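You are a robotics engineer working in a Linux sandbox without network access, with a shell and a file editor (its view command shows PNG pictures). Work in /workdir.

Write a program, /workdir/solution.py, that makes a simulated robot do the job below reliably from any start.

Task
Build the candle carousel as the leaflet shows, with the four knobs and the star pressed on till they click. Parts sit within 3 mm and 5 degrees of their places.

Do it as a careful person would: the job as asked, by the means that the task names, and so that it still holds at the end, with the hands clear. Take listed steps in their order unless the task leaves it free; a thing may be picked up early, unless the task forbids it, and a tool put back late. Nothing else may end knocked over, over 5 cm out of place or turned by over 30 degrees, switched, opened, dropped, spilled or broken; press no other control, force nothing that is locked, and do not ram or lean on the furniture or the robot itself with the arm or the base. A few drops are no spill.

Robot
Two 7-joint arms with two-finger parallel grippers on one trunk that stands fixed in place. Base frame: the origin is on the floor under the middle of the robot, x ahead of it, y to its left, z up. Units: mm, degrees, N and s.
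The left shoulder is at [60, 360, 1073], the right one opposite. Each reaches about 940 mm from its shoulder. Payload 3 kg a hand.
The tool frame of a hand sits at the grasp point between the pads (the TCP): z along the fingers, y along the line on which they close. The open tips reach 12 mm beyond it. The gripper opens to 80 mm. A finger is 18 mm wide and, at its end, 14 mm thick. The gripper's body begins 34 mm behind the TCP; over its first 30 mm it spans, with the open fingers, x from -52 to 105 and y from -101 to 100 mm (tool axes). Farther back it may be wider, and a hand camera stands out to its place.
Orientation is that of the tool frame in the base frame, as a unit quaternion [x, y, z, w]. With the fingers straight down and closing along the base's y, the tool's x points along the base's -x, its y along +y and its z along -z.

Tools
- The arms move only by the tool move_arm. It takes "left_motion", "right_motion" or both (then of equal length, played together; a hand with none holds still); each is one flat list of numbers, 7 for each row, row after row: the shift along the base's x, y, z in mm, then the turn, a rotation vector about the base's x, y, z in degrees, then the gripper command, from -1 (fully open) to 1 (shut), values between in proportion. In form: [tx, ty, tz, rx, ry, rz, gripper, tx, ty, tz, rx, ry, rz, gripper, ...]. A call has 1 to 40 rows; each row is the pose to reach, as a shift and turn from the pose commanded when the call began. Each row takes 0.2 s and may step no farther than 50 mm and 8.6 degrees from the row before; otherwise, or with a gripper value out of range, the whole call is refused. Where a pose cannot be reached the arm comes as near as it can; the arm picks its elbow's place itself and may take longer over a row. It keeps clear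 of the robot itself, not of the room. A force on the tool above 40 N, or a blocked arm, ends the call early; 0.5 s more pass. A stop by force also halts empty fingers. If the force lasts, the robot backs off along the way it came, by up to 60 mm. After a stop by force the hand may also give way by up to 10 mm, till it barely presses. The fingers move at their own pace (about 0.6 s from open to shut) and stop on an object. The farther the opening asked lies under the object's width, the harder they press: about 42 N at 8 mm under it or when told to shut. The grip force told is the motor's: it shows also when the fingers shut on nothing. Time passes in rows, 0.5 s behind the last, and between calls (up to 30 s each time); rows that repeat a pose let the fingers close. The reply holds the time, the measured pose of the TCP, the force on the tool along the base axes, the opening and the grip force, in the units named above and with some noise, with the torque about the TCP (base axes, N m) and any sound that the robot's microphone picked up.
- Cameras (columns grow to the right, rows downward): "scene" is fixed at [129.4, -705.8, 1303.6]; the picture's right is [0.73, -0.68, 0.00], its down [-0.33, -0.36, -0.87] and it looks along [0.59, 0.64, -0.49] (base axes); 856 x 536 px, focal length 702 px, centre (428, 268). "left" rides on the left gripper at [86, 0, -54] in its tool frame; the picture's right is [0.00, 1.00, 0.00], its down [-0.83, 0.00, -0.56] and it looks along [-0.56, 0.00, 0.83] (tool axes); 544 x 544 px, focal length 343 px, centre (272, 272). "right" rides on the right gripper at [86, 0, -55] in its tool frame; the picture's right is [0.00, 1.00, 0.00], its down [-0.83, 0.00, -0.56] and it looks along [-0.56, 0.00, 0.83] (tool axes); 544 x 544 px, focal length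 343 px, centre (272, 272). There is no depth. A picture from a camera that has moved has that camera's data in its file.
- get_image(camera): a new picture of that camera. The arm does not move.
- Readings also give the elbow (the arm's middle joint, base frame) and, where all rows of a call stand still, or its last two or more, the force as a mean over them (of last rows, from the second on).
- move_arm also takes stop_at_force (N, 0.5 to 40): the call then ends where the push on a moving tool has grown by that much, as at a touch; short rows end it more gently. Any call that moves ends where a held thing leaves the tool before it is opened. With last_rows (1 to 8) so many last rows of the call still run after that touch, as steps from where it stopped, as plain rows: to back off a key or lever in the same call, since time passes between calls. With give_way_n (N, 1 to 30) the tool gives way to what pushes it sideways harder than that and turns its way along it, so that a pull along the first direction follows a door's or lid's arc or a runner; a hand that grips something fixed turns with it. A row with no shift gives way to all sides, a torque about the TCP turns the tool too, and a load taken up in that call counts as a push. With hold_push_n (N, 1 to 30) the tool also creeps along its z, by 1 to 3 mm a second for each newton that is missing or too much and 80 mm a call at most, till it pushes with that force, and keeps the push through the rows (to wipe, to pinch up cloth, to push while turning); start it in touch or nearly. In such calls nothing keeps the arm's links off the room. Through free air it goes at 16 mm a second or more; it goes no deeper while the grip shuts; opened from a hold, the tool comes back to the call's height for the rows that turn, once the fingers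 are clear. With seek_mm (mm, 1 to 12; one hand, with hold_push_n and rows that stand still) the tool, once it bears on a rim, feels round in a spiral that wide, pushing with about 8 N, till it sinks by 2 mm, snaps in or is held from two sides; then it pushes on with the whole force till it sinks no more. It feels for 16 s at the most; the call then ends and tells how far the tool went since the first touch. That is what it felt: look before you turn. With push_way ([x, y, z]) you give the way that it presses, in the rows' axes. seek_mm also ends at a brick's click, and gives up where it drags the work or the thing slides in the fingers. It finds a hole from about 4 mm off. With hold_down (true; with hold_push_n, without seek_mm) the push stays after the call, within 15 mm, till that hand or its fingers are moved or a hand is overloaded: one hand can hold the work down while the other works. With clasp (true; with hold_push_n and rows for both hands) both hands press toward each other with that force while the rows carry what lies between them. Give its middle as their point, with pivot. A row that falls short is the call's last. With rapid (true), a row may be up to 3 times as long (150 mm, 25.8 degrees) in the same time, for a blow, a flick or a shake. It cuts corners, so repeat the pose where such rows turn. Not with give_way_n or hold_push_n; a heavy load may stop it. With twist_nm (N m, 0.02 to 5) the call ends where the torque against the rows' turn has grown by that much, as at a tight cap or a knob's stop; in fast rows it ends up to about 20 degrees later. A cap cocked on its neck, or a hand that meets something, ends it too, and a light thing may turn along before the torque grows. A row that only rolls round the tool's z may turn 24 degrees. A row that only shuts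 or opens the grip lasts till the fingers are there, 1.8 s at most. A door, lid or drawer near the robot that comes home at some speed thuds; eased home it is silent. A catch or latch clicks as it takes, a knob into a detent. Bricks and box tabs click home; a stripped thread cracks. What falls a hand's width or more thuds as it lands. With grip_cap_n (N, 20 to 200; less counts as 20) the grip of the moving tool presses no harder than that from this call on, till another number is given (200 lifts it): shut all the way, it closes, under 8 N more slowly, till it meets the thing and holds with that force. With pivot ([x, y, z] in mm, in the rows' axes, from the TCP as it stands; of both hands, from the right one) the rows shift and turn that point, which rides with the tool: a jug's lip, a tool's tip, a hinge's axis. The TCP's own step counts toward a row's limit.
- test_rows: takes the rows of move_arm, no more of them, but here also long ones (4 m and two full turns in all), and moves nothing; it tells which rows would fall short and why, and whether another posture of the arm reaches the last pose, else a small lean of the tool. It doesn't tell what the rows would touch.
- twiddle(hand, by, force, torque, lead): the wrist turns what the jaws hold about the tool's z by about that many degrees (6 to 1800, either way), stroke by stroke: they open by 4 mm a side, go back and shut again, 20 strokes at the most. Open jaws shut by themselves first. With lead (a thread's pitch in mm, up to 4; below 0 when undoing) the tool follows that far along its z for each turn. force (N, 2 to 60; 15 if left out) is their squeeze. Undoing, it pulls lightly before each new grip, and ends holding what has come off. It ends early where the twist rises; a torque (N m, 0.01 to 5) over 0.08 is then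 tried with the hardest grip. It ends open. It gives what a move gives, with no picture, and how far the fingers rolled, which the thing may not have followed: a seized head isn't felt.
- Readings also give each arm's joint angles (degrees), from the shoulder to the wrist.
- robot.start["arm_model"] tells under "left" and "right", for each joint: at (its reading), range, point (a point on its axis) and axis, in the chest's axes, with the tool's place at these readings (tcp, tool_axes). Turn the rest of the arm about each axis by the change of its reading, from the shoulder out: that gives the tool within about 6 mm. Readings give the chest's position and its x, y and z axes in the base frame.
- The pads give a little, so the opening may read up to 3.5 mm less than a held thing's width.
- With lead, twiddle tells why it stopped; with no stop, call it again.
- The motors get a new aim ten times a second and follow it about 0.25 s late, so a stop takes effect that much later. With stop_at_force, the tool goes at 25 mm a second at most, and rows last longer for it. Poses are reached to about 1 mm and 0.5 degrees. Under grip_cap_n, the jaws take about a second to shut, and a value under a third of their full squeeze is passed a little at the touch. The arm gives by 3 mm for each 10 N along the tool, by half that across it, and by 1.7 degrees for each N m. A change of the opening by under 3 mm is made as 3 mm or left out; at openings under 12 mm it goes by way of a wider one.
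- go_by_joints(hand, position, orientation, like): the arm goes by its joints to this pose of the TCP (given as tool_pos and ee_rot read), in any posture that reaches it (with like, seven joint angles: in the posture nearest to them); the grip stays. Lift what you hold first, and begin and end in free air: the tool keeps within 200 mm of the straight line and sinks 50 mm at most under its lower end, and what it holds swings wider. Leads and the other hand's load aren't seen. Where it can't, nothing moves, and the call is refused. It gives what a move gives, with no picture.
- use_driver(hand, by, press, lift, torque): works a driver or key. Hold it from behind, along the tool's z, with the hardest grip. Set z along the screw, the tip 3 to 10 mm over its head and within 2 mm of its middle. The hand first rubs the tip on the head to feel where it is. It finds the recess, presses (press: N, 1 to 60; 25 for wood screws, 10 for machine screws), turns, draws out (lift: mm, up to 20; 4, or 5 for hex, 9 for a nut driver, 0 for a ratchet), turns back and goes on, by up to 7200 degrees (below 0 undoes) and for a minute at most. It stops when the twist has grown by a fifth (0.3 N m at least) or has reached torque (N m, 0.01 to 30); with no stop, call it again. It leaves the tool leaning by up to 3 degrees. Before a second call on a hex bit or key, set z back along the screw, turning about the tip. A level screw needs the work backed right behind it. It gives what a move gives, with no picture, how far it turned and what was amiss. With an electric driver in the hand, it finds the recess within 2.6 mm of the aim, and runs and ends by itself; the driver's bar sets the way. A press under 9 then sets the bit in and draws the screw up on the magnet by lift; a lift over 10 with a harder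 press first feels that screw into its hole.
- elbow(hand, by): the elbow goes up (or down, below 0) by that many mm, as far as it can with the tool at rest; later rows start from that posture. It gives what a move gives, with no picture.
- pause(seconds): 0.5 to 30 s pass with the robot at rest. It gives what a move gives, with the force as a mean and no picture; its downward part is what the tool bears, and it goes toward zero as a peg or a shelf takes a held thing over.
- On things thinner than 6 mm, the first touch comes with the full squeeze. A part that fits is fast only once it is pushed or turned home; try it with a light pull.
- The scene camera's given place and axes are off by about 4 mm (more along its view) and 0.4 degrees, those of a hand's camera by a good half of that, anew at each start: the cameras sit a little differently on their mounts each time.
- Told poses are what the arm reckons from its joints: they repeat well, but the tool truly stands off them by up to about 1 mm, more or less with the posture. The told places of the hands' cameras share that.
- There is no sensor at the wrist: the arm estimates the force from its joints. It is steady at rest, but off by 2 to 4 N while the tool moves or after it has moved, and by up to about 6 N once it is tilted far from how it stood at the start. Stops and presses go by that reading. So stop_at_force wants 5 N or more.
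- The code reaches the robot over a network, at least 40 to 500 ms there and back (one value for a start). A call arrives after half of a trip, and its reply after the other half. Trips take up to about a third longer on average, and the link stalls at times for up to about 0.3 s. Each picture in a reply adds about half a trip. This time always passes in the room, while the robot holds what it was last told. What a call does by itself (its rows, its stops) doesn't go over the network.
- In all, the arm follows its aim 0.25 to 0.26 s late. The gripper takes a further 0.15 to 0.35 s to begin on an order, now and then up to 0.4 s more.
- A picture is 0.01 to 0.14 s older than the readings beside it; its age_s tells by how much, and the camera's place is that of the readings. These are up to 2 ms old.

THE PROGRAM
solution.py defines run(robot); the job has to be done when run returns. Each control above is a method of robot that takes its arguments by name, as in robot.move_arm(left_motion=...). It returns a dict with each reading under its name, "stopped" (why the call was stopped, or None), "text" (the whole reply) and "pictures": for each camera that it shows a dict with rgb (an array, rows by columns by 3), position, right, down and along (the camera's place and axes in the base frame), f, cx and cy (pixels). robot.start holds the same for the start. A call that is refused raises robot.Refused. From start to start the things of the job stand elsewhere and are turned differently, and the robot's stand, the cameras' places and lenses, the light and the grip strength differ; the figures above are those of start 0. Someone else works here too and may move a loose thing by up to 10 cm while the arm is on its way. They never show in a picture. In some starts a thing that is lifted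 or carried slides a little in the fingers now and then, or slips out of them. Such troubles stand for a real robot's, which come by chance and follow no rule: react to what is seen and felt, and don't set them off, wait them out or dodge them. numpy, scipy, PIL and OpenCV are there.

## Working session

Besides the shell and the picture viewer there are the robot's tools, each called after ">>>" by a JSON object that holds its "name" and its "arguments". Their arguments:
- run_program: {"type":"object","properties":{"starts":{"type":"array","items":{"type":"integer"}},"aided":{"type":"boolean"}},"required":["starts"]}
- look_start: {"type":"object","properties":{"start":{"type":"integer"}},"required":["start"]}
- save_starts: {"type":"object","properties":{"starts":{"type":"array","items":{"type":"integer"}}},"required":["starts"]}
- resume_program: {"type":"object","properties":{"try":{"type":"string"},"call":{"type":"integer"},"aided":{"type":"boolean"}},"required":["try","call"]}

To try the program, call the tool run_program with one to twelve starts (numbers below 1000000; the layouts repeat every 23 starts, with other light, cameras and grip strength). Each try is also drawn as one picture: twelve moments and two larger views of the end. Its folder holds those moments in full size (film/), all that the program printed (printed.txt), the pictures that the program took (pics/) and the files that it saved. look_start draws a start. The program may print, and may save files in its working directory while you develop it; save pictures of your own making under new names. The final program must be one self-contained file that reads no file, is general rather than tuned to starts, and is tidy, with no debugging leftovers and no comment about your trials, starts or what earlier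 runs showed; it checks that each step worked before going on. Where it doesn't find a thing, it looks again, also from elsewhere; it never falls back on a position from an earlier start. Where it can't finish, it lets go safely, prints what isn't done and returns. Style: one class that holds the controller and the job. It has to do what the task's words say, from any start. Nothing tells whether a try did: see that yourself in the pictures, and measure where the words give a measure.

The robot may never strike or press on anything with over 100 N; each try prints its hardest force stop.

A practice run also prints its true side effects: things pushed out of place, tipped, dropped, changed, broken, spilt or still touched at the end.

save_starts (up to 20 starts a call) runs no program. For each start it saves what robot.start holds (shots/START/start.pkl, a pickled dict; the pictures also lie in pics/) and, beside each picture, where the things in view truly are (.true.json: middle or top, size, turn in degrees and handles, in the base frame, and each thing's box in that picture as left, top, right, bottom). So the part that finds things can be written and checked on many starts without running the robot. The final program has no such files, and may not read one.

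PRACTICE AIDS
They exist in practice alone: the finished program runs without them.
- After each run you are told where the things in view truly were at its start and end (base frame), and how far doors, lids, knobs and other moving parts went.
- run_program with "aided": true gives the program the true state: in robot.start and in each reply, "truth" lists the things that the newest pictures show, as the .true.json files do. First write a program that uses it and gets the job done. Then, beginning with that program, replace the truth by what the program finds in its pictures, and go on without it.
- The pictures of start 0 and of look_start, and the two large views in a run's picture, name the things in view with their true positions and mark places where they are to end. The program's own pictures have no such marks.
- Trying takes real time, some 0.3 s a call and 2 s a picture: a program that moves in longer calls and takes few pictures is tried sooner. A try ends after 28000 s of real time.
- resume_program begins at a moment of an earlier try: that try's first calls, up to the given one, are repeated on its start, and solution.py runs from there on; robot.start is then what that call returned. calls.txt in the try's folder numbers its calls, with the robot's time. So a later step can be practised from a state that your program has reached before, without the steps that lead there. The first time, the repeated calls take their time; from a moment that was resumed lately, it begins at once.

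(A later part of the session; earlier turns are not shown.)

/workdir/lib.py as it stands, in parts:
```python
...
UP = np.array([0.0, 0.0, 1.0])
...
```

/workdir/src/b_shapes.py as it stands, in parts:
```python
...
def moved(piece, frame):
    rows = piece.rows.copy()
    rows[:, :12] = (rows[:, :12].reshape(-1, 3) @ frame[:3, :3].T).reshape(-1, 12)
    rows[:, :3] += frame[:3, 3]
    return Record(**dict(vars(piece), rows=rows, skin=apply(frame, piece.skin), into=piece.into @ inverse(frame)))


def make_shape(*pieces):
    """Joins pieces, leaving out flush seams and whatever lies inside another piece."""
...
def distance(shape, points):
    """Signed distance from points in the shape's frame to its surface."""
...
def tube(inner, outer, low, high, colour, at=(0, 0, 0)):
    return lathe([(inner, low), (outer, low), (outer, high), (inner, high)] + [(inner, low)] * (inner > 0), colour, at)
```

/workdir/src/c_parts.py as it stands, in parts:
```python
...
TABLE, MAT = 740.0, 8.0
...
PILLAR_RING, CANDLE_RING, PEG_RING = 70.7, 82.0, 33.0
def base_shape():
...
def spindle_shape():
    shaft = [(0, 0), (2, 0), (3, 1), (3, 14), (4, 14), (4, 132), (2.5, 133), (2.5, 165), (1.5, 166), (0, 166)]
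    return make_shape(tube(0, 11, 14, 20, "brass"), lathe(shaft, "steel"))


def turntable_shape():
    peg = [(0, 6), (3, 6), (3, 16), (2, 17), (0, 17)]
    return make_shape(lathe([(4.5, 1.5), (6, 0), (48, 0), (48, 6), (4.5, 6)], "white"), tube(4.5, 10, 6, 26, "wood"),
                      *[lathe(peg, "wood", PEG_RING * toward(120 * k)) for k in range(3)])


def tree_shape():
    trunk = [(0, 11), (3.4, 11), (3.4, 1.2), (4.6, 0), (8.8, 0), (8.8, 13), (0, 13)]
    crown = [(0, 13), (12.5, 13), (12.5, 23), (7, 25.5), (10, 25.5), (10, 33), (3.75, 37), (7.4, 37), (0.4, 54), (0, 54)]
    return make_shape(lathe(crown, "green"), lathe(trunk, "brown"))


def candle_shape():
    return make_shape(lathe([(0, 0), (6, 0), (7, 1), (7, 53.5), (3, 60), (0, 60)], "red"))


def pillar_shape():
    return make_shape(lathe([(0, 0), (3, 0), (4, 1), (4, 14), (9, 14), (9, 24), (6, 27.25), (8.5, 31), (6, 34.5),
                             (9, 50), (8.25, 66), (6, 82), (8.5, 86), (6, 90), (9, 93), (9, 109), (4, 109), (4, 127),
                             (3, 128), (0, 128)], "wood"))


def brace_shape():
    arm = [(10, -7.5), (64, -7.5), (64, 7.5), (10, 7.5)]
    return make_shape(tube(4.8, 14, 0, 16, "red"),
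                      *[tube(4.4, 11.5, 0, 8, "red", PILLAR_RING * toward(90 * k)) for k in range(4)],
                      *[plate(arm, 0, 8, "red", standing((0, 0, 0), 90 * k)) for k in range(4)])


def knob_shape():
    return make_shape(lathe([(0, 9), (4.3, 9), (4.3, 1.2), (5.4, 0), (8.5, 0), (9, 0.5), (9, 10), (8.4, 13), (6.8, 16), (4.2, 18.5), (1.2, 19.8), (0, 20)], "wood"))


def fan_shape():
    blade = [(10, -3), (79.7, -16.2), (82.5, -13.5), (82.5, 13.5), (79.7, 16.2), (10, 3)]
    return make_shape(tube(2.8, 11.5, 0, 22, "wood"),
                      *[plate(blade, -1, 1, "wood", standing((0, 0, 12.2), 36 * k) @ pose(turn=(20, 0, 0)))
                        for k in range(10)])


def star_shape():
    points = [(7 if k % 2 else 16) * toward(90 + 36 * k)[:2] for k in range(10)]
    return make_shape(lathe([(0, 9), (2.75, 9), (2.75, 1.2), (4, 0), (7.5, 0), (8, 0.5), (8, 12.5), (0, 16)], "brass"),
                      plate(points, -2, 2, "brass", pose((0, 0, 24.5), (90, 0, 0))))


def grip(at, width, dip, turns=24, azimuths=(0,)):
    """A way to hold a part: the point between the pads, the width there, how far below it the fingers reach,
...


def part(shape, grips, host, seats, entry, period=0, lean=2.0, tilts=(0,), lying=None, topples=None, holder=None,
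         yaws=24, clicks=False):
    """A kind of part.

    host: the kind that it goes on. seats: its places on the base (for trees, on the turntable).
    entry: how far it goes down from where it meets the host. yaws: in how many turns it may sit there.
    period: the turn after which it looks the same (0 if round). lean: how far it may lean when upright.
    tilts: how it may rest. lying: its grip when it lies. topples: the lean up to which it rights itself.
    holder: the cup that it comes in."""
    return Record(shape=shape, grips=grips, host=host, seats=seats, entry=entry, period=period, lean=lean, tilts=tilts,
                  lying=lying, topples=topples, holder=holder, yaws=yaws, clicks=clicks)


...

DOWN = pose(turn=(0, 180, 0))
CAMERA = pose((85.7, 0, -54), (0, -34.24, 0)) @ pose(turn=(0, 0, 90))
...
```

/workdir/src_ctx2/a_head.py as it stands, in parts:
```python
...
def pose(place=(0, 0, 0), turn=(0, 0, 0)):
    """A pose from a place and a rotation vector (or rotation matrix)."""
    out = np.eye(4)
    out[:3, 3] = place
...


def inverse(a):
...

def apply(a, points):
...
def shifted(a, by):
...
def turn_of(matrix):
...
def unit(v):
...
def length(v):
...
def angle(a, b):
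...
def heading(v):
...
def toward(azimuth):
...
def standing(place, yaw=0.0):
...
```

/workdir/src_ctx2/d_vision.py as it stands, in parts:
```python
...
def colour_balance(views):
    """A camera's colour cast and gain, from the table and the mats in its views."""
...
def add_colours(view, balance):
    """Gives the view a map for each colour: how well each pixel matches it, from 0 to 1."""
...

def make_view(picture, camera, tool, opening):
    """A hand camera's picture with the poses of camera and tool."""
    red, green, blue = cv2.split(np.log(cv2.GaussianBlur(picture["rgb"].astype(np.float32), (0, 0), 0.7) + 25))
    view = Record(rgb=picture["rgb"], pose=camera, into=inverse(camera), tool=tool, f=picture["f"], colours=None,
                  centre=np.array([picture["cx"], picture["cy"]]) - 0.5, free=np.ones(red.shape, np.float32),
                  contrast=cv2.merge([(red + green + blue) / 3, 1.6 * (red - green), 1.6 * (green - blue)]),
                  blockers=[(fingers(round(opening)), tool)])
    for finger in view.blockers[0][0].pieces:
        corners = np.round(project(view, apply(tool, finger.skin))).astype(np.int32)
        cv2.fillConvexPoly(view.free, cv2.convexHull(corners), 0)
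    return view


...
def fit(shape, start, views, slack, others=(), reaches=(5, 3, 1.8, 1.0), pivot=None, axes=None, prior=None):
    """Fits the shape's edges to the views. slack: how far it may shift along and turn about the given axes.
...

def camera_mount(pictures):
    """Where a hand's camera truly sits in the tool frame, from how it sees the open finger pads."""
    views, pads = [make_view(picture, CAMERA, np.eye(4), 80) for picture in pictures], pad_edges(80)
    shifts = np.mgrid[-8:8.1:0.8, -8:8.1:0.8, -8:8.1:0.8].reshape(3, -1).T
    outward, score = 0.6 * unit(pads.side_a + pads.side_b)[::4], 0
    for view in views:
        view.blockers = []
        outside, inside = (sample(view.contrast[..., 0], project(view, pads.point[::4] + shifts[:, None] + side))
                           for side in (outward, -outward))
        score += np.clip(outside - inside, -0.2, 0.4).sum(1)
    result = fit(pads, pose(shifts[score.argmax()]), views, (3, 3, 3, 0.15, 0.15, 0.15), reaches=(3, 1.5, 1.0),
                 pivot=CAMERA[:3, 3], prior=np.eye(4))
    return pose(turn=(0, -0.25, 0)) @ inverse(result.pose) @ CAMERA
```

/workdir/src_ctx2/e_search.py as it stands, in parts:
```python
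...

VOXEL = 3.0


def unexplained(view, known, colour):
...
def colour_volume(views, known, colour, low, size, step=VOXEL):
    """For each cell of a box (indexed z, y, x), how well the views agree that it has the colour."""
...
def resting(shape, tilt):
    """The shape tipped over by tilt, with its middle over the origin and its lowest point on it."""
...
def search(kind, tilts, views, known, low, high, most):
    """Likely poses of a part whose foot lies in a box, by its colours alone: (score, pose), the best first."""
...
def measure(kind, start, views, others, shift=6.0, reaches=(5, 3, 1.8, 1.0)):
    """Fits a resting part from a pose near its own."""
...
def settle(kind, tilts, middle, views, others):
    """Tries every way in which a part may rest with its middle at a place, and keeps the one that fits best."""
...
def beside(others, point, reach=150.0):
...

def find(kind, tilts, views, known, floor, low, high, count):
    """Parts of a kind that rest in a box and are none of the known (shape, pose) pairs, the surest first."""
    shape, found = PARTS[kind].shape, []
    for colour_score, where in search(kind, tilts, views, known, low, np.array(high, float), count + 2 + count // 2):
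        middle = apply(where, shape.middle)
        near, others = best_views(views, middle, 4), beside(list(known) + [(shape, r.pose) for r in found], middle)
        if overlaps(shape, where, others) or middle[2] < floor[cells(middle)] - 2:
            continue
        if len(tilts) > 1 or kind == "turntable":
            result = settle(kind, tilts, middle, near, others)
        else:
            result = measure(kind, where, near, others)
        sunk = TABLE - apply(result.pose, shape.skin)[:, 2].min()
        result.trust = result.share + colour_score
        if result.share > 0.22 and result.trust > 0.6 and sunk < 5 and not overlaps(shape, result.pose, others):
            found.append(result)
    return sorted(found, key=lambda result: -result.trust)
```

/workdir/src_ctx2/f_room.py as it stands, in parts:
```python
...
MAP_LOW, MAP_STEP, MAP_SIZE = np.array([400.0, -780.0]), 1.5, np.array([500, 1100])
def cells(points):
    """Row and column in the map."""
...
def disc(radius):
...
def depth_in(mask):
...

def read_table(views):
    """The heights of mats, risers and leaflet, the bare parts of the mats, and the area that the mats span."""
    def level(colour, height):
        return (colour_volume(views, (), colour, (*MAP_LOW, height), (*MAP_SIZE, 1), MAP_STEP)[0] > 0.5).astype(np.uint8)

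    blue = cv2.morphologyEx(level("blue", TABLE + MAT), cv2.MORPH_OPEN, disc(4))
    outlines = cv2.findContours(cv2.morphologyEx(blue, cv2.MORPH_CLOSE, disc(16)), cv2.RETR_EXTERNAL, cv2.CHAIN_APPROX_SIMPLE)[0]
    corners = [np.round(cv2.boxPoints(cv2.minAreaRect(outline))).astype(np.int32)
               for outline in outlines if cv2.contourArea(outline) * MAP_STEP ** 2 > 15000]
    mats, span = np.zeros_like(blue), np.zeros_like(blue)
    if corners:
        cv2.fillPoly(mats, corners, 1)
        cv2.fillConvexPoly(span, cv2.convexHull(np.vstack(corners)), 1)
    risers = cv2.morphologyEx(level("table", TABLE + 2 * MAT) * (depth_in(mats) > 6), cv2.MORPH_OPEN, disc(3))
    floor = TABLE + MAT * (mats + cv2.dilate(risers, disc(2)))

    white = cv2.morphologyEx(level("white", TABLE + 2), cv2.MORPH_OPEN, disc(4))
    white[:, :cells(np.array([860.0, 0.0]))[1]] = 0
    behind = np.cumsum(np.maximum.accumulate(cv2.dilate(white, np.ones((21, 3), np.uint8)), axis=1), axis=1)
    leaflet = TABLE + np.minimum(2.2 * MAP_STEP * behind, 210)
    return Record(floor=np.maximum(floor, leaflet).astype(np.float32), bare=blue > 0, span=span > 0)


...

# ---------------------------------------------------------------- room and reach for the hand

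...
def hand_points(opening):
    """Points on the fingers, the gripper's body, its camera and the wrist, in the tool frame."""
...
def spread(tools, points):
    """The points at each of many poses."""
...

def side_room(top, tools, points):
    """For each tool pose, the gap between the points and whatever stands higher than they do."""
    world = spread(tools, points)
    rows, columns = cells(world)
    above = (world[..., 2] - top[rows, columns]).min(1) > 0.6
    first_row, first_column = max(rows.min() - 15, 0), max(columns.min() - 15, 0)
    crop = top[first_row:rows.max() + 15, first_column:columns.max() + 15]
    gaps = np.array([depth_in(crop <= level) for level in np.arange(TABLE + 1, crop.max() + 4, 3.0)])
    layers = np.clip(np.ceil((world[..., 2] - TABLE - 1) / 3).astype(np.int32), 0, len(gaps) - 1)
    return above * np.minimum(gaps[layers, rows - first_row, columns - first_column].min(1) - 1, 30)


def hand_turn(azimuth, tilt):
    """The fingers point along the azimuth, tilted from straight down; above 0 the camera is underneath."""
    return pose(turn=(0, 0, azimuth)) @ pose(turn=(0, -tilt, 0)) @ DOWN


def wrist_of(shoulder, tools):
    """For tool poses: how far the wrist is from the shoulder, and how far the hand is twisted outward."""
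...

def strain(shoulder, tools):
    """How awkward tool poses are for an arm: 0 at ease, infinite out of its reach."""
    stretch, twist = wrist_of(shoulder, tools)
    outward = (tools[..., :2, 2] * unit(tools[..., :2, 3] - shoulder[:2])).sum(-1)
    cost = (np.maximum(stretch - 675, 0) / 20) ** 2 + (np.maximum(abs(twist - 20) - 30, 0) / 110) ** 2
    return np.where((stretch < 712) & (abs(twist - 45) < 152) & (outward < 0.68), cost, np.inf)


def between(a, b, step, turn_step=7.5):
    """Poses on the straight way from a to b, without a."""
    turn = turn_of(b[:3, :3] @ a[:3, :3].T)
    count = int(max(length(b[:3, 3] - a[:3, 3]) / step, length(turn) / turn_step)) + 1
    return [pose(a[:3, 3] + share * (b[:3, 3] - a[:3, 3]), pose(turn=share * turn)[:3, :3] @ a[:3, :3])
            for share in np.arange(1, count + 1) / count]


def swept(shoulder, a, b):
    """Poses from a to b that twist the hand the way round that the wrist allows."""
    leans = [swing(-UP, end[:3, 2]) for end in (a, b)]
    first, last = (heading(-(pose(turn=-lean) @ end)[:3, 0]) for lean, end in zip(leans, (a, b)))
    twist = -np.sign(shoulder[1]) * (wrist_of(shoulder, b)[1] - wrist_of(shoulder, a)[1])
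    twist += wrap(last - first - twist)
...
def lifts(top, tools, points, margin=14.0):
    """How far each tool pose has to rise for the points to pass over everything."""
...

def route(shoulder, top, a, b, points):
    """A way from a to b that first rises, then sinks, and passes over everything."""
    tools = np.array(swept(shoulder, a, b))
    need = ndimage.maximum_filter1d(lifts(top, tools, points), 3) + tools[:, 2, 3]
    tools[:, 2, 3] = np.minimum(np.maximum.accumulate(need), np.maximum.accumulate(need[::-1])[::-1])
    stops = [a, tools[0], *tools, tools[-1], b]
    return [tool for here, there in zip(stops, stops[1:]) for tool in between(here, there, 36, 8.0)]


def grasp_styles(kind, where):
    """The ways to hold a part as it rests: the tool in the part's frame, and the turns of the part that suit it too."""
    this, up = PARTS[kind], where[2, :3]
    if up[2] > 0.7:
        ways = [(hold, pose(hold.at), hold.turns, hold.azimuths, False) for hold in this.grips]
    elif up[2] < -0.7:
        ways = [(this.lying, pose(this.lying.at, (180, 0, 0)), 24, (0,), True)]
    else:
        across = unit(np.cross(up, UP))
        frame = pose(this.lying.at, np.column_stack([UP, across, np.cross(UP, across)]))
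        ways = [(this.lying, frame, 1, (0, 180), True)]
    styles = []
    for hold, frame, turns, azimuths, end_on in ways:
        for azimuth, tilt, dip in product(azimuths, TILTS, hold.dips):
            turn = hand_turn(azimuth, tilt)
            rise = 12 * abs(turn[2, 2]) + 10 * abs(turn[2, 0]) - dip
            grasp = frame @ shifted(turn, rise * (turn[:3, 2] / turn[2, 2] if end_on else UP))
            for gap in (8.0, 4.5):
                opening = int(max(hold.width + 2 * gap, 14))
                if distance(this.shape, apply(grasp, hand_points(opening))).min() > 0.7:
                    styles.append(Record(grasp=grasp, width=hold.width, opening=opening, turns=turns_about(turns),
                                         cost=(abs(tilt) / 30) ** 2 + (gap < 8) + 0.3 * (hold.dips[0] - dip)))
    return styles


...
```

```bash
cd /workdir; python - <<'EOF'
f='src/f_room.py'
t=open(f).read()
i=t.index('def read_table'); j=t.index('# ---------------------------------------------------------------- room and reach')
t=t[:i]+'''def place_of(rows, columns):
    return MAP_LOW + MAP_STEP * np.stack([columns, rows], -1)


def read_table(views):
    """The heights of mats, risers and leaflet, where mats and table lie bare, and the area of the table."""
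    def level(colour, height, least=0.5):
        return (colour_volume(views, (), colour, (*MAP_LOW, height), (*MAP_SIZE, 1), MAP_STEP)[0] > least).astype(np.uint8)

    def large(mask):
        outlines = cv2.findContours(mask, cv2.RETR_EXTERNAL, cv2.CHAIN_APPROX_SIMPLE)[0]
        return [outline for outline in outlines if cv2.contourArea(outline) * MAP_STEP ** 2 > 15000]

    blue = cv2.morphologyEx(level("blue", TABLE + MAT), cv2.MORPH_OPEN, disc(4))
    wood = cv2.morphologyEx(level("table", TABLE, 0.4), cv2.MORPH_OPEN, disc(6))
    mats, table = np.zeros_like(blue), np.zeros_like(blue)
    for outline in large(cv2.morphologyEx(blue, cv2.MORPH_CLOSE, disc(16))):
        cv2.fillConvexPoly(mats, np.round(cv2.boxPoints(cv2.minAreaRect(outline))).astype(np.int32), 1)
    for outline in large(cv2.morphologyEx(wood | mats, cv2.MORPH_CLOSE, disc(8))):
        cv2.fillConvexPoly(table, cv2.convexHull(outline), 1)
    risers = cv2.morphologyEx(level("table", TABLE + 2 * MAT) * (depth_in(mats) > 6), cv2.MORPH_OPEN, disc(3))
    floor = TABLE + MAT * (mats + cv2.dilate(risers, disc(2)))

    white = cv2.morphologyEx(level("white", TABLE + 2), cv2.MORPH_OPEN, disc(4))
    white[:, :cells(np.array([860.0, 0.0]))[1]] = 0
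    behind = np.cumsum(np.maximum.accumulate(cv2.dilate(white, np.ones((21, 3), np.uint8)), axis=1), axis=1)
    leaflet = TABLE + np.minimum(2.2 * MAP_STEP * behind, 210)
    return Record(floor=np.maximum(floor, leaflet).astype(np.float32), table=table > 0,
                  bare=np.where(mats, blue, wood * (depth_in(1 - mats) > 4)) > 0)


def height_map(floor, placed):
    """The floor with (shape, pose) pairs on it. What overhangs counts as solid down to the floor."""
    top = floor.copy()
    for shape, where in placed:
        points = apply(where, np.vstack([shape.skin, shape.point]))
        np.maximum.at(top, cells(points), points[:, 2].astype(np.float32))
    return cv2.morphologyEx(top, cv2.MORPH_CLOSE, np.ones((7, 7), np.uint8))


def free_spots(bare, top, radius, near, most):
    """Places on bare mat or table with room for a part, spread out, the nearest first."""
    rows, columns = np.nonzero(depth_in(bare) > radius + 12)
    places, spots = np.column_stack([place_of(rows, columns), top[rows, columns]]), []
    while len(places) and len(spots) < most:
        spots.append(places[np.linalg.norm(places[:, :2] - near, axis=1).argmin()])
        places = places[np.linalg.norm(places - spots[-1], axis=1) > 45]
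    return spots


'''+t[j:]
i=t.index('def side_room'); j=t.index('def hand_turn')
t=t[:i]+'''def room_over(top):
    """A height map with, for levels 3 mm apart, the sideways gap (in quarter mm) to whatever stands higher."""
    return Record(top=top, gaps=np.array([cv2.convertScaleAbs(depth_in(top <= TABLE + 1 + 3 * k), alpha=4) for k in range(75)]))


def side_room(room, tools, points):
    """For each tool pose, the gap between the points and whatever stands higher than they do."""
    world = spread(tools, points)
    rows, columns = cells(world)
    above = (world[..., 2] - room.top[rows, columns]).min(1) > 0.6
    levels = np.clip(np.ceil((world[..., 2] - TABLE - 1) / 3).astype(np.int32), 0, len(room.gaps) - 1)
    return above * (room.gaps[levels, rows, columns].min(1) / 4 - 1)


'''+t[j:]
i=t.index('def strain'); j=t.index('def between')
t=t[:i]+'''def strain(shoulder, tools):
    """How awkward tool poses are for an arm: 0 at ease, infinite out of its reach."""
    stretch, twist = wrist_of(shoulder, tools)
    outward = (tools[..., :2, 2] * unit(tools[..., :2, 3] - shoulder[:2])).sum(-1)
    cost = (np.maximum(stretch - 675, 0) / 20) ** 2 + (np.maximum(abs(twist - 20) - 30, 0) / 110) ** 2
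    cost += 4 * (1 + tools[..., 2, 2])
    return np.where((stretch < 712) & (abs(twist - 45) < 150) & (outward < 0.68) & (tools[..., 2, 2] < -0.15), cost, np.inf)


def effort(shoulders, room, tools, opening):
    """For each arm and tool pose, how awkward and how tight it is."""
    cost = np.array([strain(shoulder, tools) for shoulder in shoulders])
    gap = np.where(np.isfinite(cost).any(0), np.inf, 0)
    for points in (hand_points(opening)[::9], hand_points(opening)):
        live = gap > 1.5
        if live.any():
            gap[live] = side_room(room, tools[live], points)
    return cost + np.where(gap > 1.5, (np.maximum(11 - gap, 0) / 5) ** 2, np.inf)


'''+t[j:]
i=t.index('def grasp_styles')
t=t[:i]+'''def outlooks(shoulders, top, point):
    """An arm, and two poses from which its camera sees a point well from different sides."""
    tools = np.array([pose(point) @ hand_turn(azimuth, tilt) @ pose((0, 0, -65))
                      for azimuth, tilt in product(range(0, 360, 15), (-20, 0, 12, 24, 36))])
    rise = lifts(top, tools, hand_points(80))
    tools[:, 2, 3] += rise
    eyes = (tools @ CAMERA)[:, :3, 3] - point
    sight = point + unit(eyes)[:, None] * np.arange(30, 150, 4.0)[:, None]
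    blocked = (cv2.dilate(top, disc(7))[cells(sight)] > sight[..., 2]).any(1)
    cost = np.array([strain(shoulder, tools) for shoulder in shoulders]) + rise / 25 + 5 * blocked
    pairs = cost[:, :, None] + cost[:, None] + np.where(unit(eyes) @ unit(eyes).T < 0.8, 0, 20)
    arm, first, second = np.unravel_index(pairs.argmin(), pairs.shape)
    return arm, tools[[first, second]]


# ---------------------------------------------------------------- choosing grasps

TILTS = (-45, -32, -20, -10, 0, 10, 18, 25, 30, 34)


@lru_cache(None)
def turns_about(count):
    return np.array([standing((0, 0, 0), 360 * k / count) for k in range(count)])


def grasp_styles(kind, where):
    """The ways to hold a part as it rests: the tool in the part's frame, and the turns of the part that suit it too."""
    this, up = PARTS[kind], where[2, :3]
    upright = up[2] > 0.7 or not this.lying
    if upright:
        ways = [(hold, pose(hold.at), hold.turns, hold.azimuths) for hold in this.grips]
    else:
        level = 180 if up[2] < -0.95 else 90
        frame = pose(this.lying.at, (-level * (1 if up[1] > 0 else -1), 0, 0))
        ways = [(this.lying, frame, 2 if this.period else 24, (90, 270))]
    styles = []
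    for hold, frame, turns, azimuths in ways:
        for azimuth, tilt, dip in product(azimuths, TILTS, hold.dips):
            turn = hand_turn(azimuth, tilt)
            rise = 12 * abs(turn[2, 2]) + 10 * abs(turn[2, 0]) - dip
            grasp = frame @ shifted(turn, rise * (UP if upright else turn[:3, 2] / turn[2, 2]))
            for gap in (8.0, 4.5):
                opening = int(max(hold.width + 2 * gap, 14))
                if distance(this.shape, apply(grasp, hand_points(opening))).min() > 0.7:
                    styles.append(Record(grasp=grasp, width=hold.width, opening=opening, turns=turns_about(turns),
                                         cost=(gap < 8) + 0.3 * (hold.dips[0] - dip)))
    return styles


def best_moves(kind, starts, goals, shoulders, room):
    """For each of some starts that rest alike, the cheapest move to one of the goals, each a (pose, price, note)."""
    best = [Record(cost=np.inf) for _ in starts]
    if not (starts and goals):
        return best
    ends, prices = np.array([goal[0] for goal in goals]), np.array([goal[1] for goal in goals])
    for style in grasp_styles(kind, starts[0]):
        turned = np.array(starts)[:, None] @ style.turns
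        picks = effort(shoulders, room, turned.reshape(-1, 4, 4) @ style.grasp, style.opening).reshape(-1, *turned.shape[:2])
        if not np.isfinite(picks).any():
            continue
        puts = effort(shoulders, room, ends @ style.grasp, style.opening) + prices
        for arm, i in np.ndindex(picks.shape[:2]):
            cost = style.cost + picks[arm, i].min() + puts[arm].min()
            if cost < best[i].cost:
                goal, _, seat = goals[puts[arm].argmin()]
                best[i] = Record(cost=cost, arm=arm, style=style, start=turned[i, picks[arm, i].argmin()], goal=goal, seat=seat)
    return best


def set_downs(kind, rests_and_moves, leans):
    """Goals for setting a part down on the way, priced by what it then costs to go on."""
    shape = PARTS[kind].shape
    ways = [(shifted(resting(shape, lean), drop * UP), 4 + lean / 10 + drop / 2) for lean, drop in product(leans, (0, 4))]
    return [(rest @ turn @ tipped, move.cost + price, None) for rest, move in rests_and_moves if move.cost < np.inf
            for turn in turns_about(24) for tipped, price in ways]
'''
open(f,'w').write(t)
EOF
sed -n '/^def resting/,/^$/p' src/e_search.py
```

```text
def resting(shape, tilt):
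    """The shape tipped over by tilt, with its middle over the origin and its lowest point on it."""
    tipped = pose(turn=(tilt, 0, 0)) @ pose(-shape.middle * [0, 0, 1])
    return shifted(tipped, -apply(tipped, shape.skin)[:, 2].min() * UP)
```

```bash
cd /workdir; python - <<'EOF'
f='src/f_room.py'
t=open(f).read()
i=t.index('    this, up = PARTS[kind], where[2, :3]'); j=t.index('def best_moves')
t=t[:i]+'''    this, tipped = PARTS[kind], angle(where[:3, 2], UP)
    upright = tipped < 45 or not this.lying
    hold = this.upright if upright else this.lying
    frame = pose(hold.at, (0 if upright else -tipped, 0, 0))
    styles = []
    for azimuth, tilt, dip in product(hold.azimuths, TILTS, hold.dips):
        turn = hand_turn(azimuth, tilt)
        rise = 12 * abs(turn[2, 2]) + 10 * abs(turn[2, 0]) - dip
        grasp = frame @ shifted(turn, rise * (UP if upright else turn[:3, 2] / turn[2, 2]))
        for gap in (8.0, 4.5):
            opening = int(hold.width + 2 * gap)
            if distance(this.shape, apply(grasp, hand_points(opening))).min() > 0.7:
                styles.append(Record(grasp=grasp, width=hold.width, opening=opening, turns=turns_about(hold.turns),
                                     cost=(gap < 8) + 0.3 * (hold.dips[0] - dip)))
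    return styles


'''+t[j:]
i=t.index('def set_downs')
t=t[:i]+'''def set_downs(kind, rests, onward, leans, turns):
    """Goals for setting a part down on its way, priced by the onward move. It may be let go leaning a little."""
    shape = PARTS[kind].shape
    return [(shifted(rest @ turn @ resting(shape, lean), drop * UP), move.cost + 4 + lean / 10 + drop / 2, None)
            for rest, move in zip(rests, onward) if move.cost < np.inf
            for turn, lean, drop in product(turns_about(turns), leans, (0, 3.5))]


def plan(kind, start, goals, spots, shoulders, room):
    """The next move for a part: to one of the goals, or else to a spot from which it gets there more easily."""
    def best(ends):
        return best_moves(kind, [start], ends, shoulders, room)[0]

    this, move = PARTS[kind], best(goals)
    if move.cost > 7 and this.topples is not None:
        rests = [standing(spot) for spot in spots]
        stands = set_downs(kind, rests, best_moves(kind, rests, goals, shoulders, room), {0, this.topples / 2, this.topples}, 24)
        move, goals = min(move, best(stands), key=lambda option: option.cost), goals + stands[::5]
    if move.cost == np.inf and this.lying:
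        rests = [standing(spot, yaw) @ resting(this.shape, this.tilts[1]) for spot in spots[::3] for yaw in range(0, 360, 30)]
        move = best(set_downs(kind, rests, best_moves(kind, rests, goals, shoulders, room), {0}, 1))
    return move
'''
t=t.replace('''@lru_cache(None)
def turns_about''','''@lru_cache(None)
def turns_about''')
open(f,'w').write(t)

f='src/c_parts.py'
t=open(f).read()
i=t.index('def part('); j=t.index('DOWN = pose')
t=t[:i]+'''def lying_grip(height, width, dip, turns=24):
    return grip((0, 0, height), width, dip, turns, (90, 270))


def part(shape, host, seats, entry, upright, lying=None, tilts=(0,), period=0, lean=2.0, topples=None, holder=None,
         yaws=24, clicks=False):
    """A kind of part.

    host: the kind that it goes on. seats: its places on the base (for trees, on the turntable).
    entry: how far it goes down from where it meets the host. upright, lying: its grips. tilts: how it may rest.
    period: the turn after which it looks the same (0 if round). lean: how far it may lean when upright.
    topples: the lean up to which it rights itself (None if it cannot stand). holder: the cup that it comes in.
    yaws: in how many turns it may sit in its seat."""
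    return Record(shape=shape, host=host, seats=seats, entry=entry, upright=upright, lying=lying, tilts=tilts,
                  period=period, lean=lean, topples=topples, holder=holder, yaws=yaws, clicks=clicks)


def ring_of(count, radius, height, first=0.0):
    return [pose(radius * toward(first + 360 * k / count) + height * UP) for k in range(count)]


def holder_shape(radius, height, bore):
    return make_shape(tube(bore, radius, -2, height - 2, "table"))


PARTS = {
    "base": part(base_shape(), None, [np.eye(4)], 0, grip((0, 0, 29), 23.5, 8, 4, (0, 22, 45, 67)), period=90, lean=0.3),
    "spindle": part(spindle_shape(), "base", ring_of(1, 0, 22), 14, grip((0, 0, 145), 5, 10), lying_grip(115, 8, 3),
                    (0, 93), holder=holder_shape(10, 16, 3.5)),
    "turntable": part(turntable_shape(), "spindle", ring_of(1, 0, 42), 146,
                      grip((PEG_RING, 0, 12), 6, 4.5, 3, (150, 165, 180, 195, 210)), period=120, lean=8, topples=0),
    "tree": part(tree_shape(), "turntable", ring_of(3, PEG_RING, 6), 11, grip((0, 0, 18), 25, 4),
                 lying_grip(17, 25, (10, 7, 3.5)), (0, 92), topples=8),
    "candle": part(candle_shape(), "base", ring_of(4, CANDLE_RING, 20), 14.5, grip((0, 0, 44), 14, 9),
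                   lying_grip(42, 14, 5.5), (0, 90), topples=0, holder=holder_shape(14, 14, 7.5)),
    "pillar": part(pillar_shape(), "base", ring_of(4, PILLAR_RING, 19.5, 45), 14, grip((0, 0, 101), 18, 8),
                   lying_grip(101, 18, 7), (0, 90), holder=holder_shape(11, 16, 4.5)),
    "brace": part(brace_shape(), "pillar", [standing((0, 0, 128.5), 45)], 60, grip((42, 0, 4), 15, (6, 2.5), 4, (0, 180)),
                  period=90, lean=6, topples=0, yaws=4),
    "knob": part(knob_shape(), "brace", ring_of(4, PILLAR_RING, 136.5, 45), 11, grip((0, 0, 6), 18, 4.3),
                 lying_grip(8.5, 18, (7.3, 5)), (0, 90, 135, 180), topples=16, clicks=True),
    "fan": part(fan_shape(), "spindle", ring_of(1, 0, 154.5), 33.5, grip((0, 0, 19), 23, 2.5, 10, (0, 18)),
                period=36, lean=6, topples=0),
    "star": part(star_shape(), "fan", ring_of(1, 0, 176.5), 11.5, grip((0, 0, 25), 4, 8, 2),
                 lying_grip(9, 18.8, (7.5, 6), 2), (0, 101), period=180, topples=16, clicks=True),
}

'''+t[j:]
open(f,'w').write(t)
f='src/d_vision.py'
t=open(f).read()
t=t.replace('\n\n\n\n\ndef camera_mount','\n\n\ndef camera_mount').rstrip('\n')+'\n'
t=t.replace('''def make_view(picture, camera, tool, opening):
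    """A hand camera's picture with the poses of camera and tool."""
''','''def told_pose(picture):
    left, _, right = np.linalg.svd(np.column_stack([picture["right"], picture["down"], picture["along"]]))
    return pose(picture["position"], left @ right)


def make_view(picture, camera, tool, opening):
    """A hand camera's picture with the poses of camera and tool."""
''')
open(f,'w').write(t)
EOF
cat > src/g_job.py <<'EOF'


# ---------------------------------------------------------------- the controller and the job

SEARCH_ORDER = ("base", "turntable", "fan", "brace", "spindle", "pillar", "candle", "tree", "star", "knob")
SURVEYS = ([(570, 460, 0), (720, 460, -15), (720, 260, 0), (570, 260, 0), (570, 60, 10), (720, 60, 0)],
           [(540, 520, -35), (660, 560, -60), (700, 340, -50), (560, 180, 40), (690, 150, 50), (600, -20, 30)])
SEEN = 0.28


class Carousel:
    """Finds the parts and puts them together with both arms."""

    def __init__(self, robot):
        self.robot, self.reading = robot, robot.start
        self.hands = [self.make_hand("left", 1), self.make_hand("right", -1)]
        self.shoulders = [hand.shoulder for hand in self.hands]
        self.things, self.holders, self.doubted = [], [], []
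        self.ground = Record(floor=np.full(MAP_SIZE[::-1], TABLE, np.float32), table=None, bare=None)
        self.base_in_reach = False

    def make_hand(self, name, side):
        start = self.robot.start
        hand = Record(name=name, side=side, opening=80.0, held=None, mount=None, balance=None,
                      rest=pose((450, 450 * side, 1050)) @ DOWN,
                      shoulder=np.add(start["chest position"], start["arm_model"][name]["point"][0]))
        hand.camera_offset = start["pictures"][name]["position"] - (self.tool(hand) @ CAMERA)[:3, 3]
        return hand

    # ------------------------------------------------------------ what stands where

    def all_of(self, kind):
        return [thing for thing in self.things if thing.kind == kind]

    def seated(self, kind):
        return [thing for thing in self.all_of(kind) if thing.seat is not None]

    def placed(self, *without):
        return [(PARTS[thing.kind].shape, thing.pose) for thing in self.things
                if not any(thing is other for other in without)] + self.holders

    def heights(self, *without):
        return height_map(self.ground.floor, self.placed(*without))

    def seat_pose(self, kind, seat):
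        return self.all_of("turntable" if kind == "tree" else "base")[0].pose @ PARTS[kind].seats[seat]

    def free_seats(self, kind):
        taken = [thing.seat for thing in self.seated(kind)]
        return [seat for seat in range(len(PARTS[kind].seats)) if seat not in taken]

    def carry_along(self, things, change):
        for thing in things:
            thing.pose = change @ thing.pose

    def assembly(self):
        return [thing for thing in self.things if thing.seat is not None]

    # ------------------------------------------------------------ moving

    def tool(self, hand):
        return pose(self.reading[hand.name + "_tool_pos"], Rotation.from_quat(self.reading[hand.name + "_ee_rot"]).as_matrix())

    def width(self, hand):
        return self.reading[hand.name + "_grip_width"]

    def off(self, hand, goal):
        return length(self.tool(hand)[:3, 3] - goal[:3, 3])

    def follow(self, hand, tools, **guard):
        """Plays tool poses as rows. Tells whether it got through them without being stopped."""
        while tools:
            start, rows = self.tool(hand), []
            tools = between(start, tools[0], 45, 7.5) + tools[1:]
            for tool in tools[:40]:
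                turn = turn_of(tool[:3, :3] @ start[:3, :3].T)
                if length(turn) > 100:
                    break
                rows += [*(tool[:3, 3] - start[:3, 3]), *turn, 1 - hand.opening / 40]
            self.reading = self.robot.move_arm(**{hand.name + "_motion": [float(value) for value in rows]}, **guard)
            if hand.held and self.width(hand) < hand.held.width - 3.6:
                kind, hand.held = hand.held.kind, None
                raise RuntimeError(f"the {kind} slipped out of the hand")
            if self.reading["stopped"]:
                return False
            tools = tools[len(rows) // 7:]
        return True

    def slide(self, hand, goal, step=20.0, **guard):
        return self.follow(hand, between(self.tool(hand), goal, step, step / 3) + [goal], **guard)

    def feel_to(self, hand, goal, slow_from=12.0, force=7.0):
        """Goes to a pose, slowly at the end, and stops at a touch. Tells whether it touched nothing."""
        way = between(self.tool(hand), goal, 1.25, 1.0)
        quick = max(len(way) - int(slow_from / 1.25), 0)
        return self.follow(hand, way[3:quick:4] + way[quick:] + [goal], stop_at_force=force)

    def rise(self, hand, height, step=12.0):
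        self.slide(hand, shifted(self.tool(hand), height * UP), step)

    def set_opening(self, hand, opening):
        hand.opening = opening
        self.follow(hand, [self.tool(hand)] * 3)

    def bulk(self, hand):
        """Points on the hand and on what it holds, in the tool frame."""
        points = hand_points(int(max(hand.opening, self.width(hand))))
        return np.vstack([points, apply(hand.held.pose, PARTS[hand.held.kind].shape.skin)]) if hand.held else points

    def travel(self, hand, goal):
        """Goes over everything to where the way down to a pose begins. The other hand first makes room."""
        for other in self.hands:
            if other is not hand and self.off(other, other.rest) > 20:
                self.transit(other, other.rest)
        self.transit(hand, goal)

    def transit(self, hand, goal):
        way = route(hand.shoulder, self.heights(), self.tool(hand), goal, self.bulk(hand))
        if not self.follow(hand, way + way[-1:]):
            raise RuntimeError(f"the {hand.name} arm was stopped on its way")
        if self.off(hand, way[-1]) > 4 or length(turn_of(inverse(way[-1]) @ self.tool(hand))) > 3:
            raise RuntimeError(f"the {hand.name} arm did not reach its pose")

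    # ------------------------------------------------------------ looking

    def picture(self, hand):
        return self.robot.get_image(camera=hand.name)["pictures"][hand.name]

    def view_of(self, hand, picture):
        tool = shifted(told_pose(picture), -hand.camera_offset) @ inverse(CAMERA)
        view = make_view(picture, tool @ hand.mount, tool, self.width(hand))
        if hand.balance:
            add_colours(view, hand.balance)
        return view

    def look(self, hand):
        return self.view_of(hand, self.picture(hand))

    def survey(self, stations):
        """Views of the whole table. The first ones also give each camera's mount and colour cast."""
        views = []
        for hand in self.hands:
            hand.opening, pictures = 80.0, []
            for x, y, azimuth in stations:
                self.travel(hand, pose((x, hand.side * y + 30, 990)) @ hand_turn(hand.side * azimuth, 0))
                pictures.append(self.picture(hand))
            if hand.mount is None:
                hand.mount = camera_mount(pictures)
                hand.balance = colour_balance([self.view_of(hand, picture) for picture in pictures])
            views += [self.view_of(hand, picture) for picture in pictures]
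        return views

    def take_stock(self):
        """Finds all parts anew, with a second round of views if some are missing."""
        views, built = [], self.assembly()
        for stations in SURVEYS:
            views += self.survey(stations)
            ground = read_table(views)
            self.ground = ground if self.ground.table is None else Record(**dict(vars(self.ground), bare=ground.bare))
            self.things = []
            for kind in SEARCH_ORDER:
                self.add_found(kind, views, built)
            if all(len(self.all_of(kind)) == len(PARTS[kind].seats) for kind in PARTS):
                break
        if not self.holders:
            self.holders = [(PARTS[thing.kind].holder, pose(thing.pose[:3, 3])) for thing in self.things
                            if PARTS[thing.kind].holder and thing.seat is None and thing.pose[2, 2] > 0.9]

    def add_found(self, kind, views, built):
        this = PARTS[kind]
        for tilts in dict.fromkeys([(0,) if this.holder else this.tilts, this.tilts]):
            lacking = len(this.seats) - len(self.all_of(kind))
            if not lacking:
                return
            found = find(kind, tilts, views, self.placed(), self.ground.floor, lacking)
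            found.sort(key=lambda result: sum(length(result.pose[:3, 3] - place) < 20 for place in self.doubted) - result.trust)
            self.things += [Record(kind=kind, pose=result.pose, seat=None) for result in found[:lacking]]
        if kind == "base" and self.things:
            self.things[0].seat = 0
            if built:
                turned = self.things[0].pose @ turns_about(4)
                self.things[0].pose = max(turned, key=lambda option: option[:3, 0] @ built[0].pose[:3, 0])
                self.carry_along(built[1:], self.things[0].pose @ inverse(built[0].pose))
                built[0], self.things = self.things[0], self.things + built[1:]

    def look_at(self, point):
        """Two close views of a point, by the hand that gets them best."""
        arm, tools = outlooks(self.shoulders, self.heights(), point)
        hand, views = self.hands[arm], []
        hand.opening = 80.0
        for tool in sorted(tools, key=lambda tool: self.off(hand, tool)):
            self.travel(hand, tool)
            views.append(self.look(hand))
        return views

    def inspect(self, thing):
        """Measures a loose part from close by."""
        this = PARTS[thing.kind]
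        middle = apply(thing.pose, this.shape.middle)
        views, others = self.look_at(middle), beside(self.placed(thing), middle)
        result = measure(thing.kind, thing.pose, views, others, reaches=(8, 5, 3, 1.8, 1.0))
        if this.topples and this.lying:
            result = max(result, settle(thing.kind, this.tilts, apply(result.pose, this.shape.middle), views, others),
                         key=lambda option: option.score)
        if result.share < SEEN:
            self.doubted.append(thing.pose[:3, 3])
            raise RuntimeError(f"the {thing.kind} is not where it was")
        self.carry_along(self.assembly() if thing.kind == "base" else [thing], result.pose @ inverse(thing.pose))

    def measure_held(self, hand, view):
        """Corrects where the held part sits between the pads."""
        held, this = hand.held, PARTS[hand.held.kind]
        start, across = view.tool @ held.pose, view.tool[:3, 1]
        axes = np.column_stack([unit(np.cross(across, start[:3, 2])), across, start[:3, 2]])
        result = fit(this.shape, start, [view], (1.5, 0.3, 2.0, 0.5, 4, 3 if this.period else 0.01), (), (8, 5, 3, 1.8, 1.0),
                     inverse(held.pose)[:3, 3], axes)
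        if result.share > SEEN:
            held.pose = inverse(view.tool) @ result.pose
        view.blockers.append((this.shape, view.tool @ held.pose))

    def measure_seat(self, kind, seat, view):
        """Follows the base if it has shifted, and gives the seat's pose as its host shows it."""
        base, hosts = self.all_of("base")[0], self.seated(PARTS[kind].host)
        result = fit(PARTS["base"].shape, base.pose, [view], (2, 2, 0.7, 0.15, 0.15, 1.5), self.placed(base))
        if result.share > SEEN:
            self.carry_along(self.assembly(), result.pose @ inverse(base.pose))
        elif result.seen > 300:
            raise RuntimeError("the base is not where it was")
        change, frame = np.eye(4), hosts[0].pose if len(hosts) == 1 else base.pose
        if hosts[0] is not base:
            spins = hosts[0].kind in ("turntable", "fan")
            group = hosts + (self.seated("tree") if kind == "tree" else [])
            shape = make_shape(*[moved(piece, inverse(frame) @ thing.pose) for thing in group for piece in PARTS[thing.kind].shape.pieces])
            result = max((fit(shape, frame @ standing((0, 0, 0), yaw), [view], (0.8, 0.8, 0.5, 0.5, 0.5, 6 if spins else 0.7),
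                              self.placed(*group), pivot=(0, 0, 0)) for yaw in ((0, -9, 9, -18, 18) if spins else (0,))),
                         key=lambda option: option.score)
            if result.share > SEEN:
                change = result.pose @ inverse(frame)
            if kind == "tree":
                self.carry_along(group, change)
                change = np.eye(4)
        return change @ self.seat_pose(kind, seat)

    def sits(self, thing, views):
        """Whether the views show a part in its seat. Its turn there is taken from them."""
        this = PARTS[thing.kind]
        result = fit(this.shape, thing.pose, views, (1.5, 1.5, 2, 1, 1, 8 if this.period else 0.01), self.placed(thing))
        error = inverse(thing.pose) @ result.pose
        if result.share < SEEN or length(error[:3, 3]) > 2.8 or angle(error[:3, 2], UP) > 4:
            return False
        thing.pose = thing.pose @ standing((0, 0, 0), heading(error[:3, 0]))
        return True

    # ------------------------------------------------------------ taking and placing

    def pick(self, thing, move):
        hand, grasp = self.hands[move.arm], move.start @ move.style.grasp
        hand.opening = move.style.opening
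        self.travel(hand, shifted(grasp, 20 * UP))
        self.feel_to(hand, grasp)
        if self.off(hand, grasp) > 3:
            raise RuntimeError(f"the fingers met something on their way to the {thing.kind}")
        self.set_opening(hand, 0.0)
        if abs(self.width(hand) - move.style.width) > 3.6:
            raise RuntimeError(f"the fingers missed the {thing.kind}")
        self.things = [other for other in self.things if other is not thing]
        hand.held = Record(kind=thing.kind, pose=inverse(move.style.grasp), width=self.width(hand), move=move)
        return hand

    def let_go(self, hand, seat=None):
        held, hand.held = hand.held, None
        thing = Record(kind=held.kind, pose=self.tool(hand) @ held.pose, seat=seat)
        self.things.append(thing)
        self.set_opening(hand, held.move.style.opening)
        return thing

    def set_down(self, hand, goal):
        tool = goal @ inverse(hand.held.pose)
        self.travel(hand, shifted(tool, 10 * UP))
        self.measure_held(hand, self.look(hand))
        self.feel_to(hand, shifted(goal @ inverse(hand.held.pose), -1.0 * UP), force=6.0)
        thing = self.let_go(hand)
        self.rise(hand, 40)
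        return thing

    def tool_for(self, hand, seat_pose, like):
        """The tool pose that puts the held part on a seat, turned about as in the pose like."""
        yaws = PARTS[hand.held.kind].yaws
        yaw = heading((inverse(seat_pose) @ like @ hand.held.pose)[:3, 0])
        return seat_pose @ standing((0, 0, 0), yaw if yaws > 4 else round(yaw / 90) * 90) @ inverse(hand.held.pose)

    def insert(self, hand, move):
        kind, this = hand.held.kind, PARTS[hand.held.kind]
        tool = move.goal @ move.style.grasp
        self.travel(hand, shifted(tool, (this.entry + 12) * UP))
        for attempt in range(4):
            self.feel_to(hand, shifted(tool, (this.entry + 12) * UP), slow_from=0)
            view = self.look(hand)
            self.measure_held(hand, view)
            seat_pose = self.measure_seat(kind, move.seat, view)
            tool = self.tool_for(hand, seat_pose, tool)
            self.slide(hand, shifted(tool, (this.entry + 6) * UP), 4.0)
            self.feel_to(hand, shifted(tool, -2.5 * UP), slow_from=min(this.entry + 9, 45))
            if self.short_of(hand, tool) < (this.entry - 4 if this.clicks else 2.2):
                break
            self.rise(hand, this.entry + 12 - self.short_of(hand, tool))
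        else:
            raise RuntimeError(f"the {kind} does not go on")
        clicked = this.clicks and self.press(hand, tool)
        thing = self.let_go(hand, move.seat)
        thing.pose = self.seat_pose(kind, move.seat)
        thing.pose = thing.pose @ standing((0, 0, 0), heading((inverse(thing.pose) @ self.tool(hand) @ inverse(move.style.grasp))[:3, 0]))
        self.rise(hand, 45)
        if not self.sits(thing, [self.look(hand)]) and not self.sits(thing, self.look_at(apply(thing.pose, this.shape.middle))):
            self.things = [other for other in self.things if other is not thing]
            raise RuntimeError(f"the {kind} is not in its seat")

    def short_of(self, hand, tool):
        return self.tool(hand)[2, 3] - tool[2, 3]

    def press(self, hand, tool):
        """Presses straight down till it clicks."""
        self.feel_to(hand, shifted(self.tool(hand), -16 * UP), slow_from=16, force=24.0)
        return "click" in self.reading["text"]

    # ------------------------------------------------------------ the job

    def plan_for(self, thing, goals, keep_clear=None):
        top, this = self.heights(thing), PARTS[thing.kind]
        base = self.all_of("base")[0].pose[:3, 3]
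        bare = self.ground.bare & (top == self.ground.floor)
        bare[cells(base - (0, 125, 0))[0]:cells(base + (0, 125, 0))[0]] = False
        spots = free_spots(bare, top, this.shape.radius * 0.6, (620, base[1]), 20)
        return plan(thing.kind, thing.pose, goals, spots, self.shoulders, room_over(top))

    def seat_goals(self, kind):
        """Goals in the free seat that lies farthest from the robot."""
        side = self.shoulders[0] if kind == "tree" else self.shoulders[1]
        return [(self.seat_pose(kind, seat) @ turn, -length(self.seat_pose(kind, seat)[:2, 3] - side[:2]) / 20
                 + max(length(self.seat_pose(kind, other)[:2, 3] - side[:2]) for other in self.free_seats(kind)) / 20, seat)
                for seat in self.free_seats(kind) for turn in turns_about(PARTS[kind].yaws)]

    def advance(self, kind):
        """Brings one part of a kind into its seat, or a step nearer to it."""
        loose = [thing for thing in self.all_of(kind) if thing.seat is None]
        if not loose:
            raise RuntimeError(f"a {kind} cannot be found")
        if len(loose) > 1:
            loose.sort(key=lambda thing: self.plan_for(thing, self.seat_goals(kind)).cost)
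        self.inspect(loose[0])
        move = self.plan_for(loose[0], self.seat_goals(kind))
        if move.cost == np.inf:
            raise RuntimeError(f"there is no way to take the {kind}")
        hand = self.pick(loose[0], move)
        self.rise(hand, 22, 5.0)
        if move.seat is None:
            self.set_down(hand, move.goal)
        else:
            self.insert(hand, move)

    def draw_base_near(self):
        """Slides the base toward the table's front edge, so that both arms reach all round it."""
        base = self.all_of("base")[0]
        rows, _ = cells(base.pose[:3, 3] + np.outer(np.arange(-60, 61, 20), (0, 1, 0)))
        front = place_of(rows, self.ground.table[rows].argmax(1))[:, 0].max()
        pull = base.pose[0, 3] - max(front + 108, 640)
        if pull > 15:
            self.inspect(base)
            goal = shifted(base.pose, (-pull, 0, 0))
            move = best_moves("base", [base.pose], [(goal @ turn, 0, 0) for turn in turns_about(4)], self.shoulders,
                              room_over(self.heights(base)))[0]
            hand = self.pick(base, move)
            self.rise(hand, 1.5)
            self.feel_to(hand, shifted(self.tool(hand), (-pull, 0, 0)), force=12)
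            self.feel_to(hand, shifted(self.tool(hand), -2 * UP))
            base = self.let_go(hand, 0)
            self.things = [base] + self.things[:-1]
            self.rise(hand, 30)
            self.inspect(base)
        self.base_in_reach = True

    def recover(self):
        """Puts back what a hand still holds, and lifts the hands clear."""
        for hand in self.hands:
            if hand.held:
                self.set_down(hand, hand.held.move.start)
            elif hand.opening == 0:
                self.set_opening(hand, min(self.width(hand) + 12, 80))

    def unfinished(self):
        return [kind for kind in PARTS if self.free_seats(kind)]

    def build(self):
        for _ in range(8):
            try:
                self.recover()
                self.take_stock()
                if not self.base_in_reach:
                    self.draw_base_near()
                while self.unfinished():
                    self.advance(self.unfinished()[0])
                break
            except (RuntimeError, self.robot.Refused) as hitch:
                print("Hitch:", hitch)
        for hand in self.hands:
            self.transit(hand, hand.rest)
        print("Not done: " + ", ".join(self.unfinished()) if self.unfinished() else "The carousel is built.")


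def run(robot):
    Carousel(robot).build()
EOF
python - <<'EOF'
f='/workdir/src/f_room.py'
t=open(f).read()
i=t.index('def route'); j=t.index('def outlooks')
t=t[:i]+'''def route(shoulder, top, a, b, points):
    """A way from a that first rises, then sinks, and passes over everything. It ends over b if b is not in the clear."""
    tools = np.array(swept(shoulder, a, b))
    need = lifts(top, tools, points) + tools[:, 2, 3]
    end = pose((*b[:2, 3], need[-1]), b[:3, :3])
    need = ndimage.maximum_filter1d(need, 3)
    tools[:, 2, 3] = np.minimum(np.maximum.accumulate(need), np.maximum.accumulate(need[::-1])[::-1])
    stops = [a, tools[0], *tools, tools[-1], end]
    return [tool for here, there in zip(stops, stops[1:]) for tool in between(here, there, 36, 7.6)]


'''+t[j:]
open(f,'w').write(t)
f='/workdir/src/e_search.py'
t=open(f).read()
t=t.replace('''def find(kind, tilts, views, known, floor, low, high, count):
    """Parts of a kind that rest in a box and''','''def find(kind, tilts, views, known, floor, count):
    """Parts of a kind that rest on the table and''').replace("search(kind, tilts, views, known, low, np.array(high, float), count + 2 + count // 2)","search(kind, tilts, views, known, *SEARCH_BOX, count + 2 + count // 2)")
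t=t.replace("VOXEL = 3.0\n","VOXEL = 3.0\nSEARCH_BOX = np.array([[500, -600, TABLE - 1], [960, 680, TABLE + 20]])\n")
open(f,'w').write(t)
EOF
python build.py; python -c "import lib"; df -h /workdir | tail -1; ls runs/006_start1/pics | head -5; head -5 runs/006_start1/calls.txt; python -c "import numpy; print(numpy.__version__)"
```

```text
/dev/vda        252G  1.8G   80G   3% /
000_left.json
000_left.png
000_right.json
000_right.png
000_scene.json
1 2.5 s move_arm
2 3.7 s move_arm
3 4.6 s move_arm
4 4.7 s get_image
5 6.3 s move_arm
2.3.5
```

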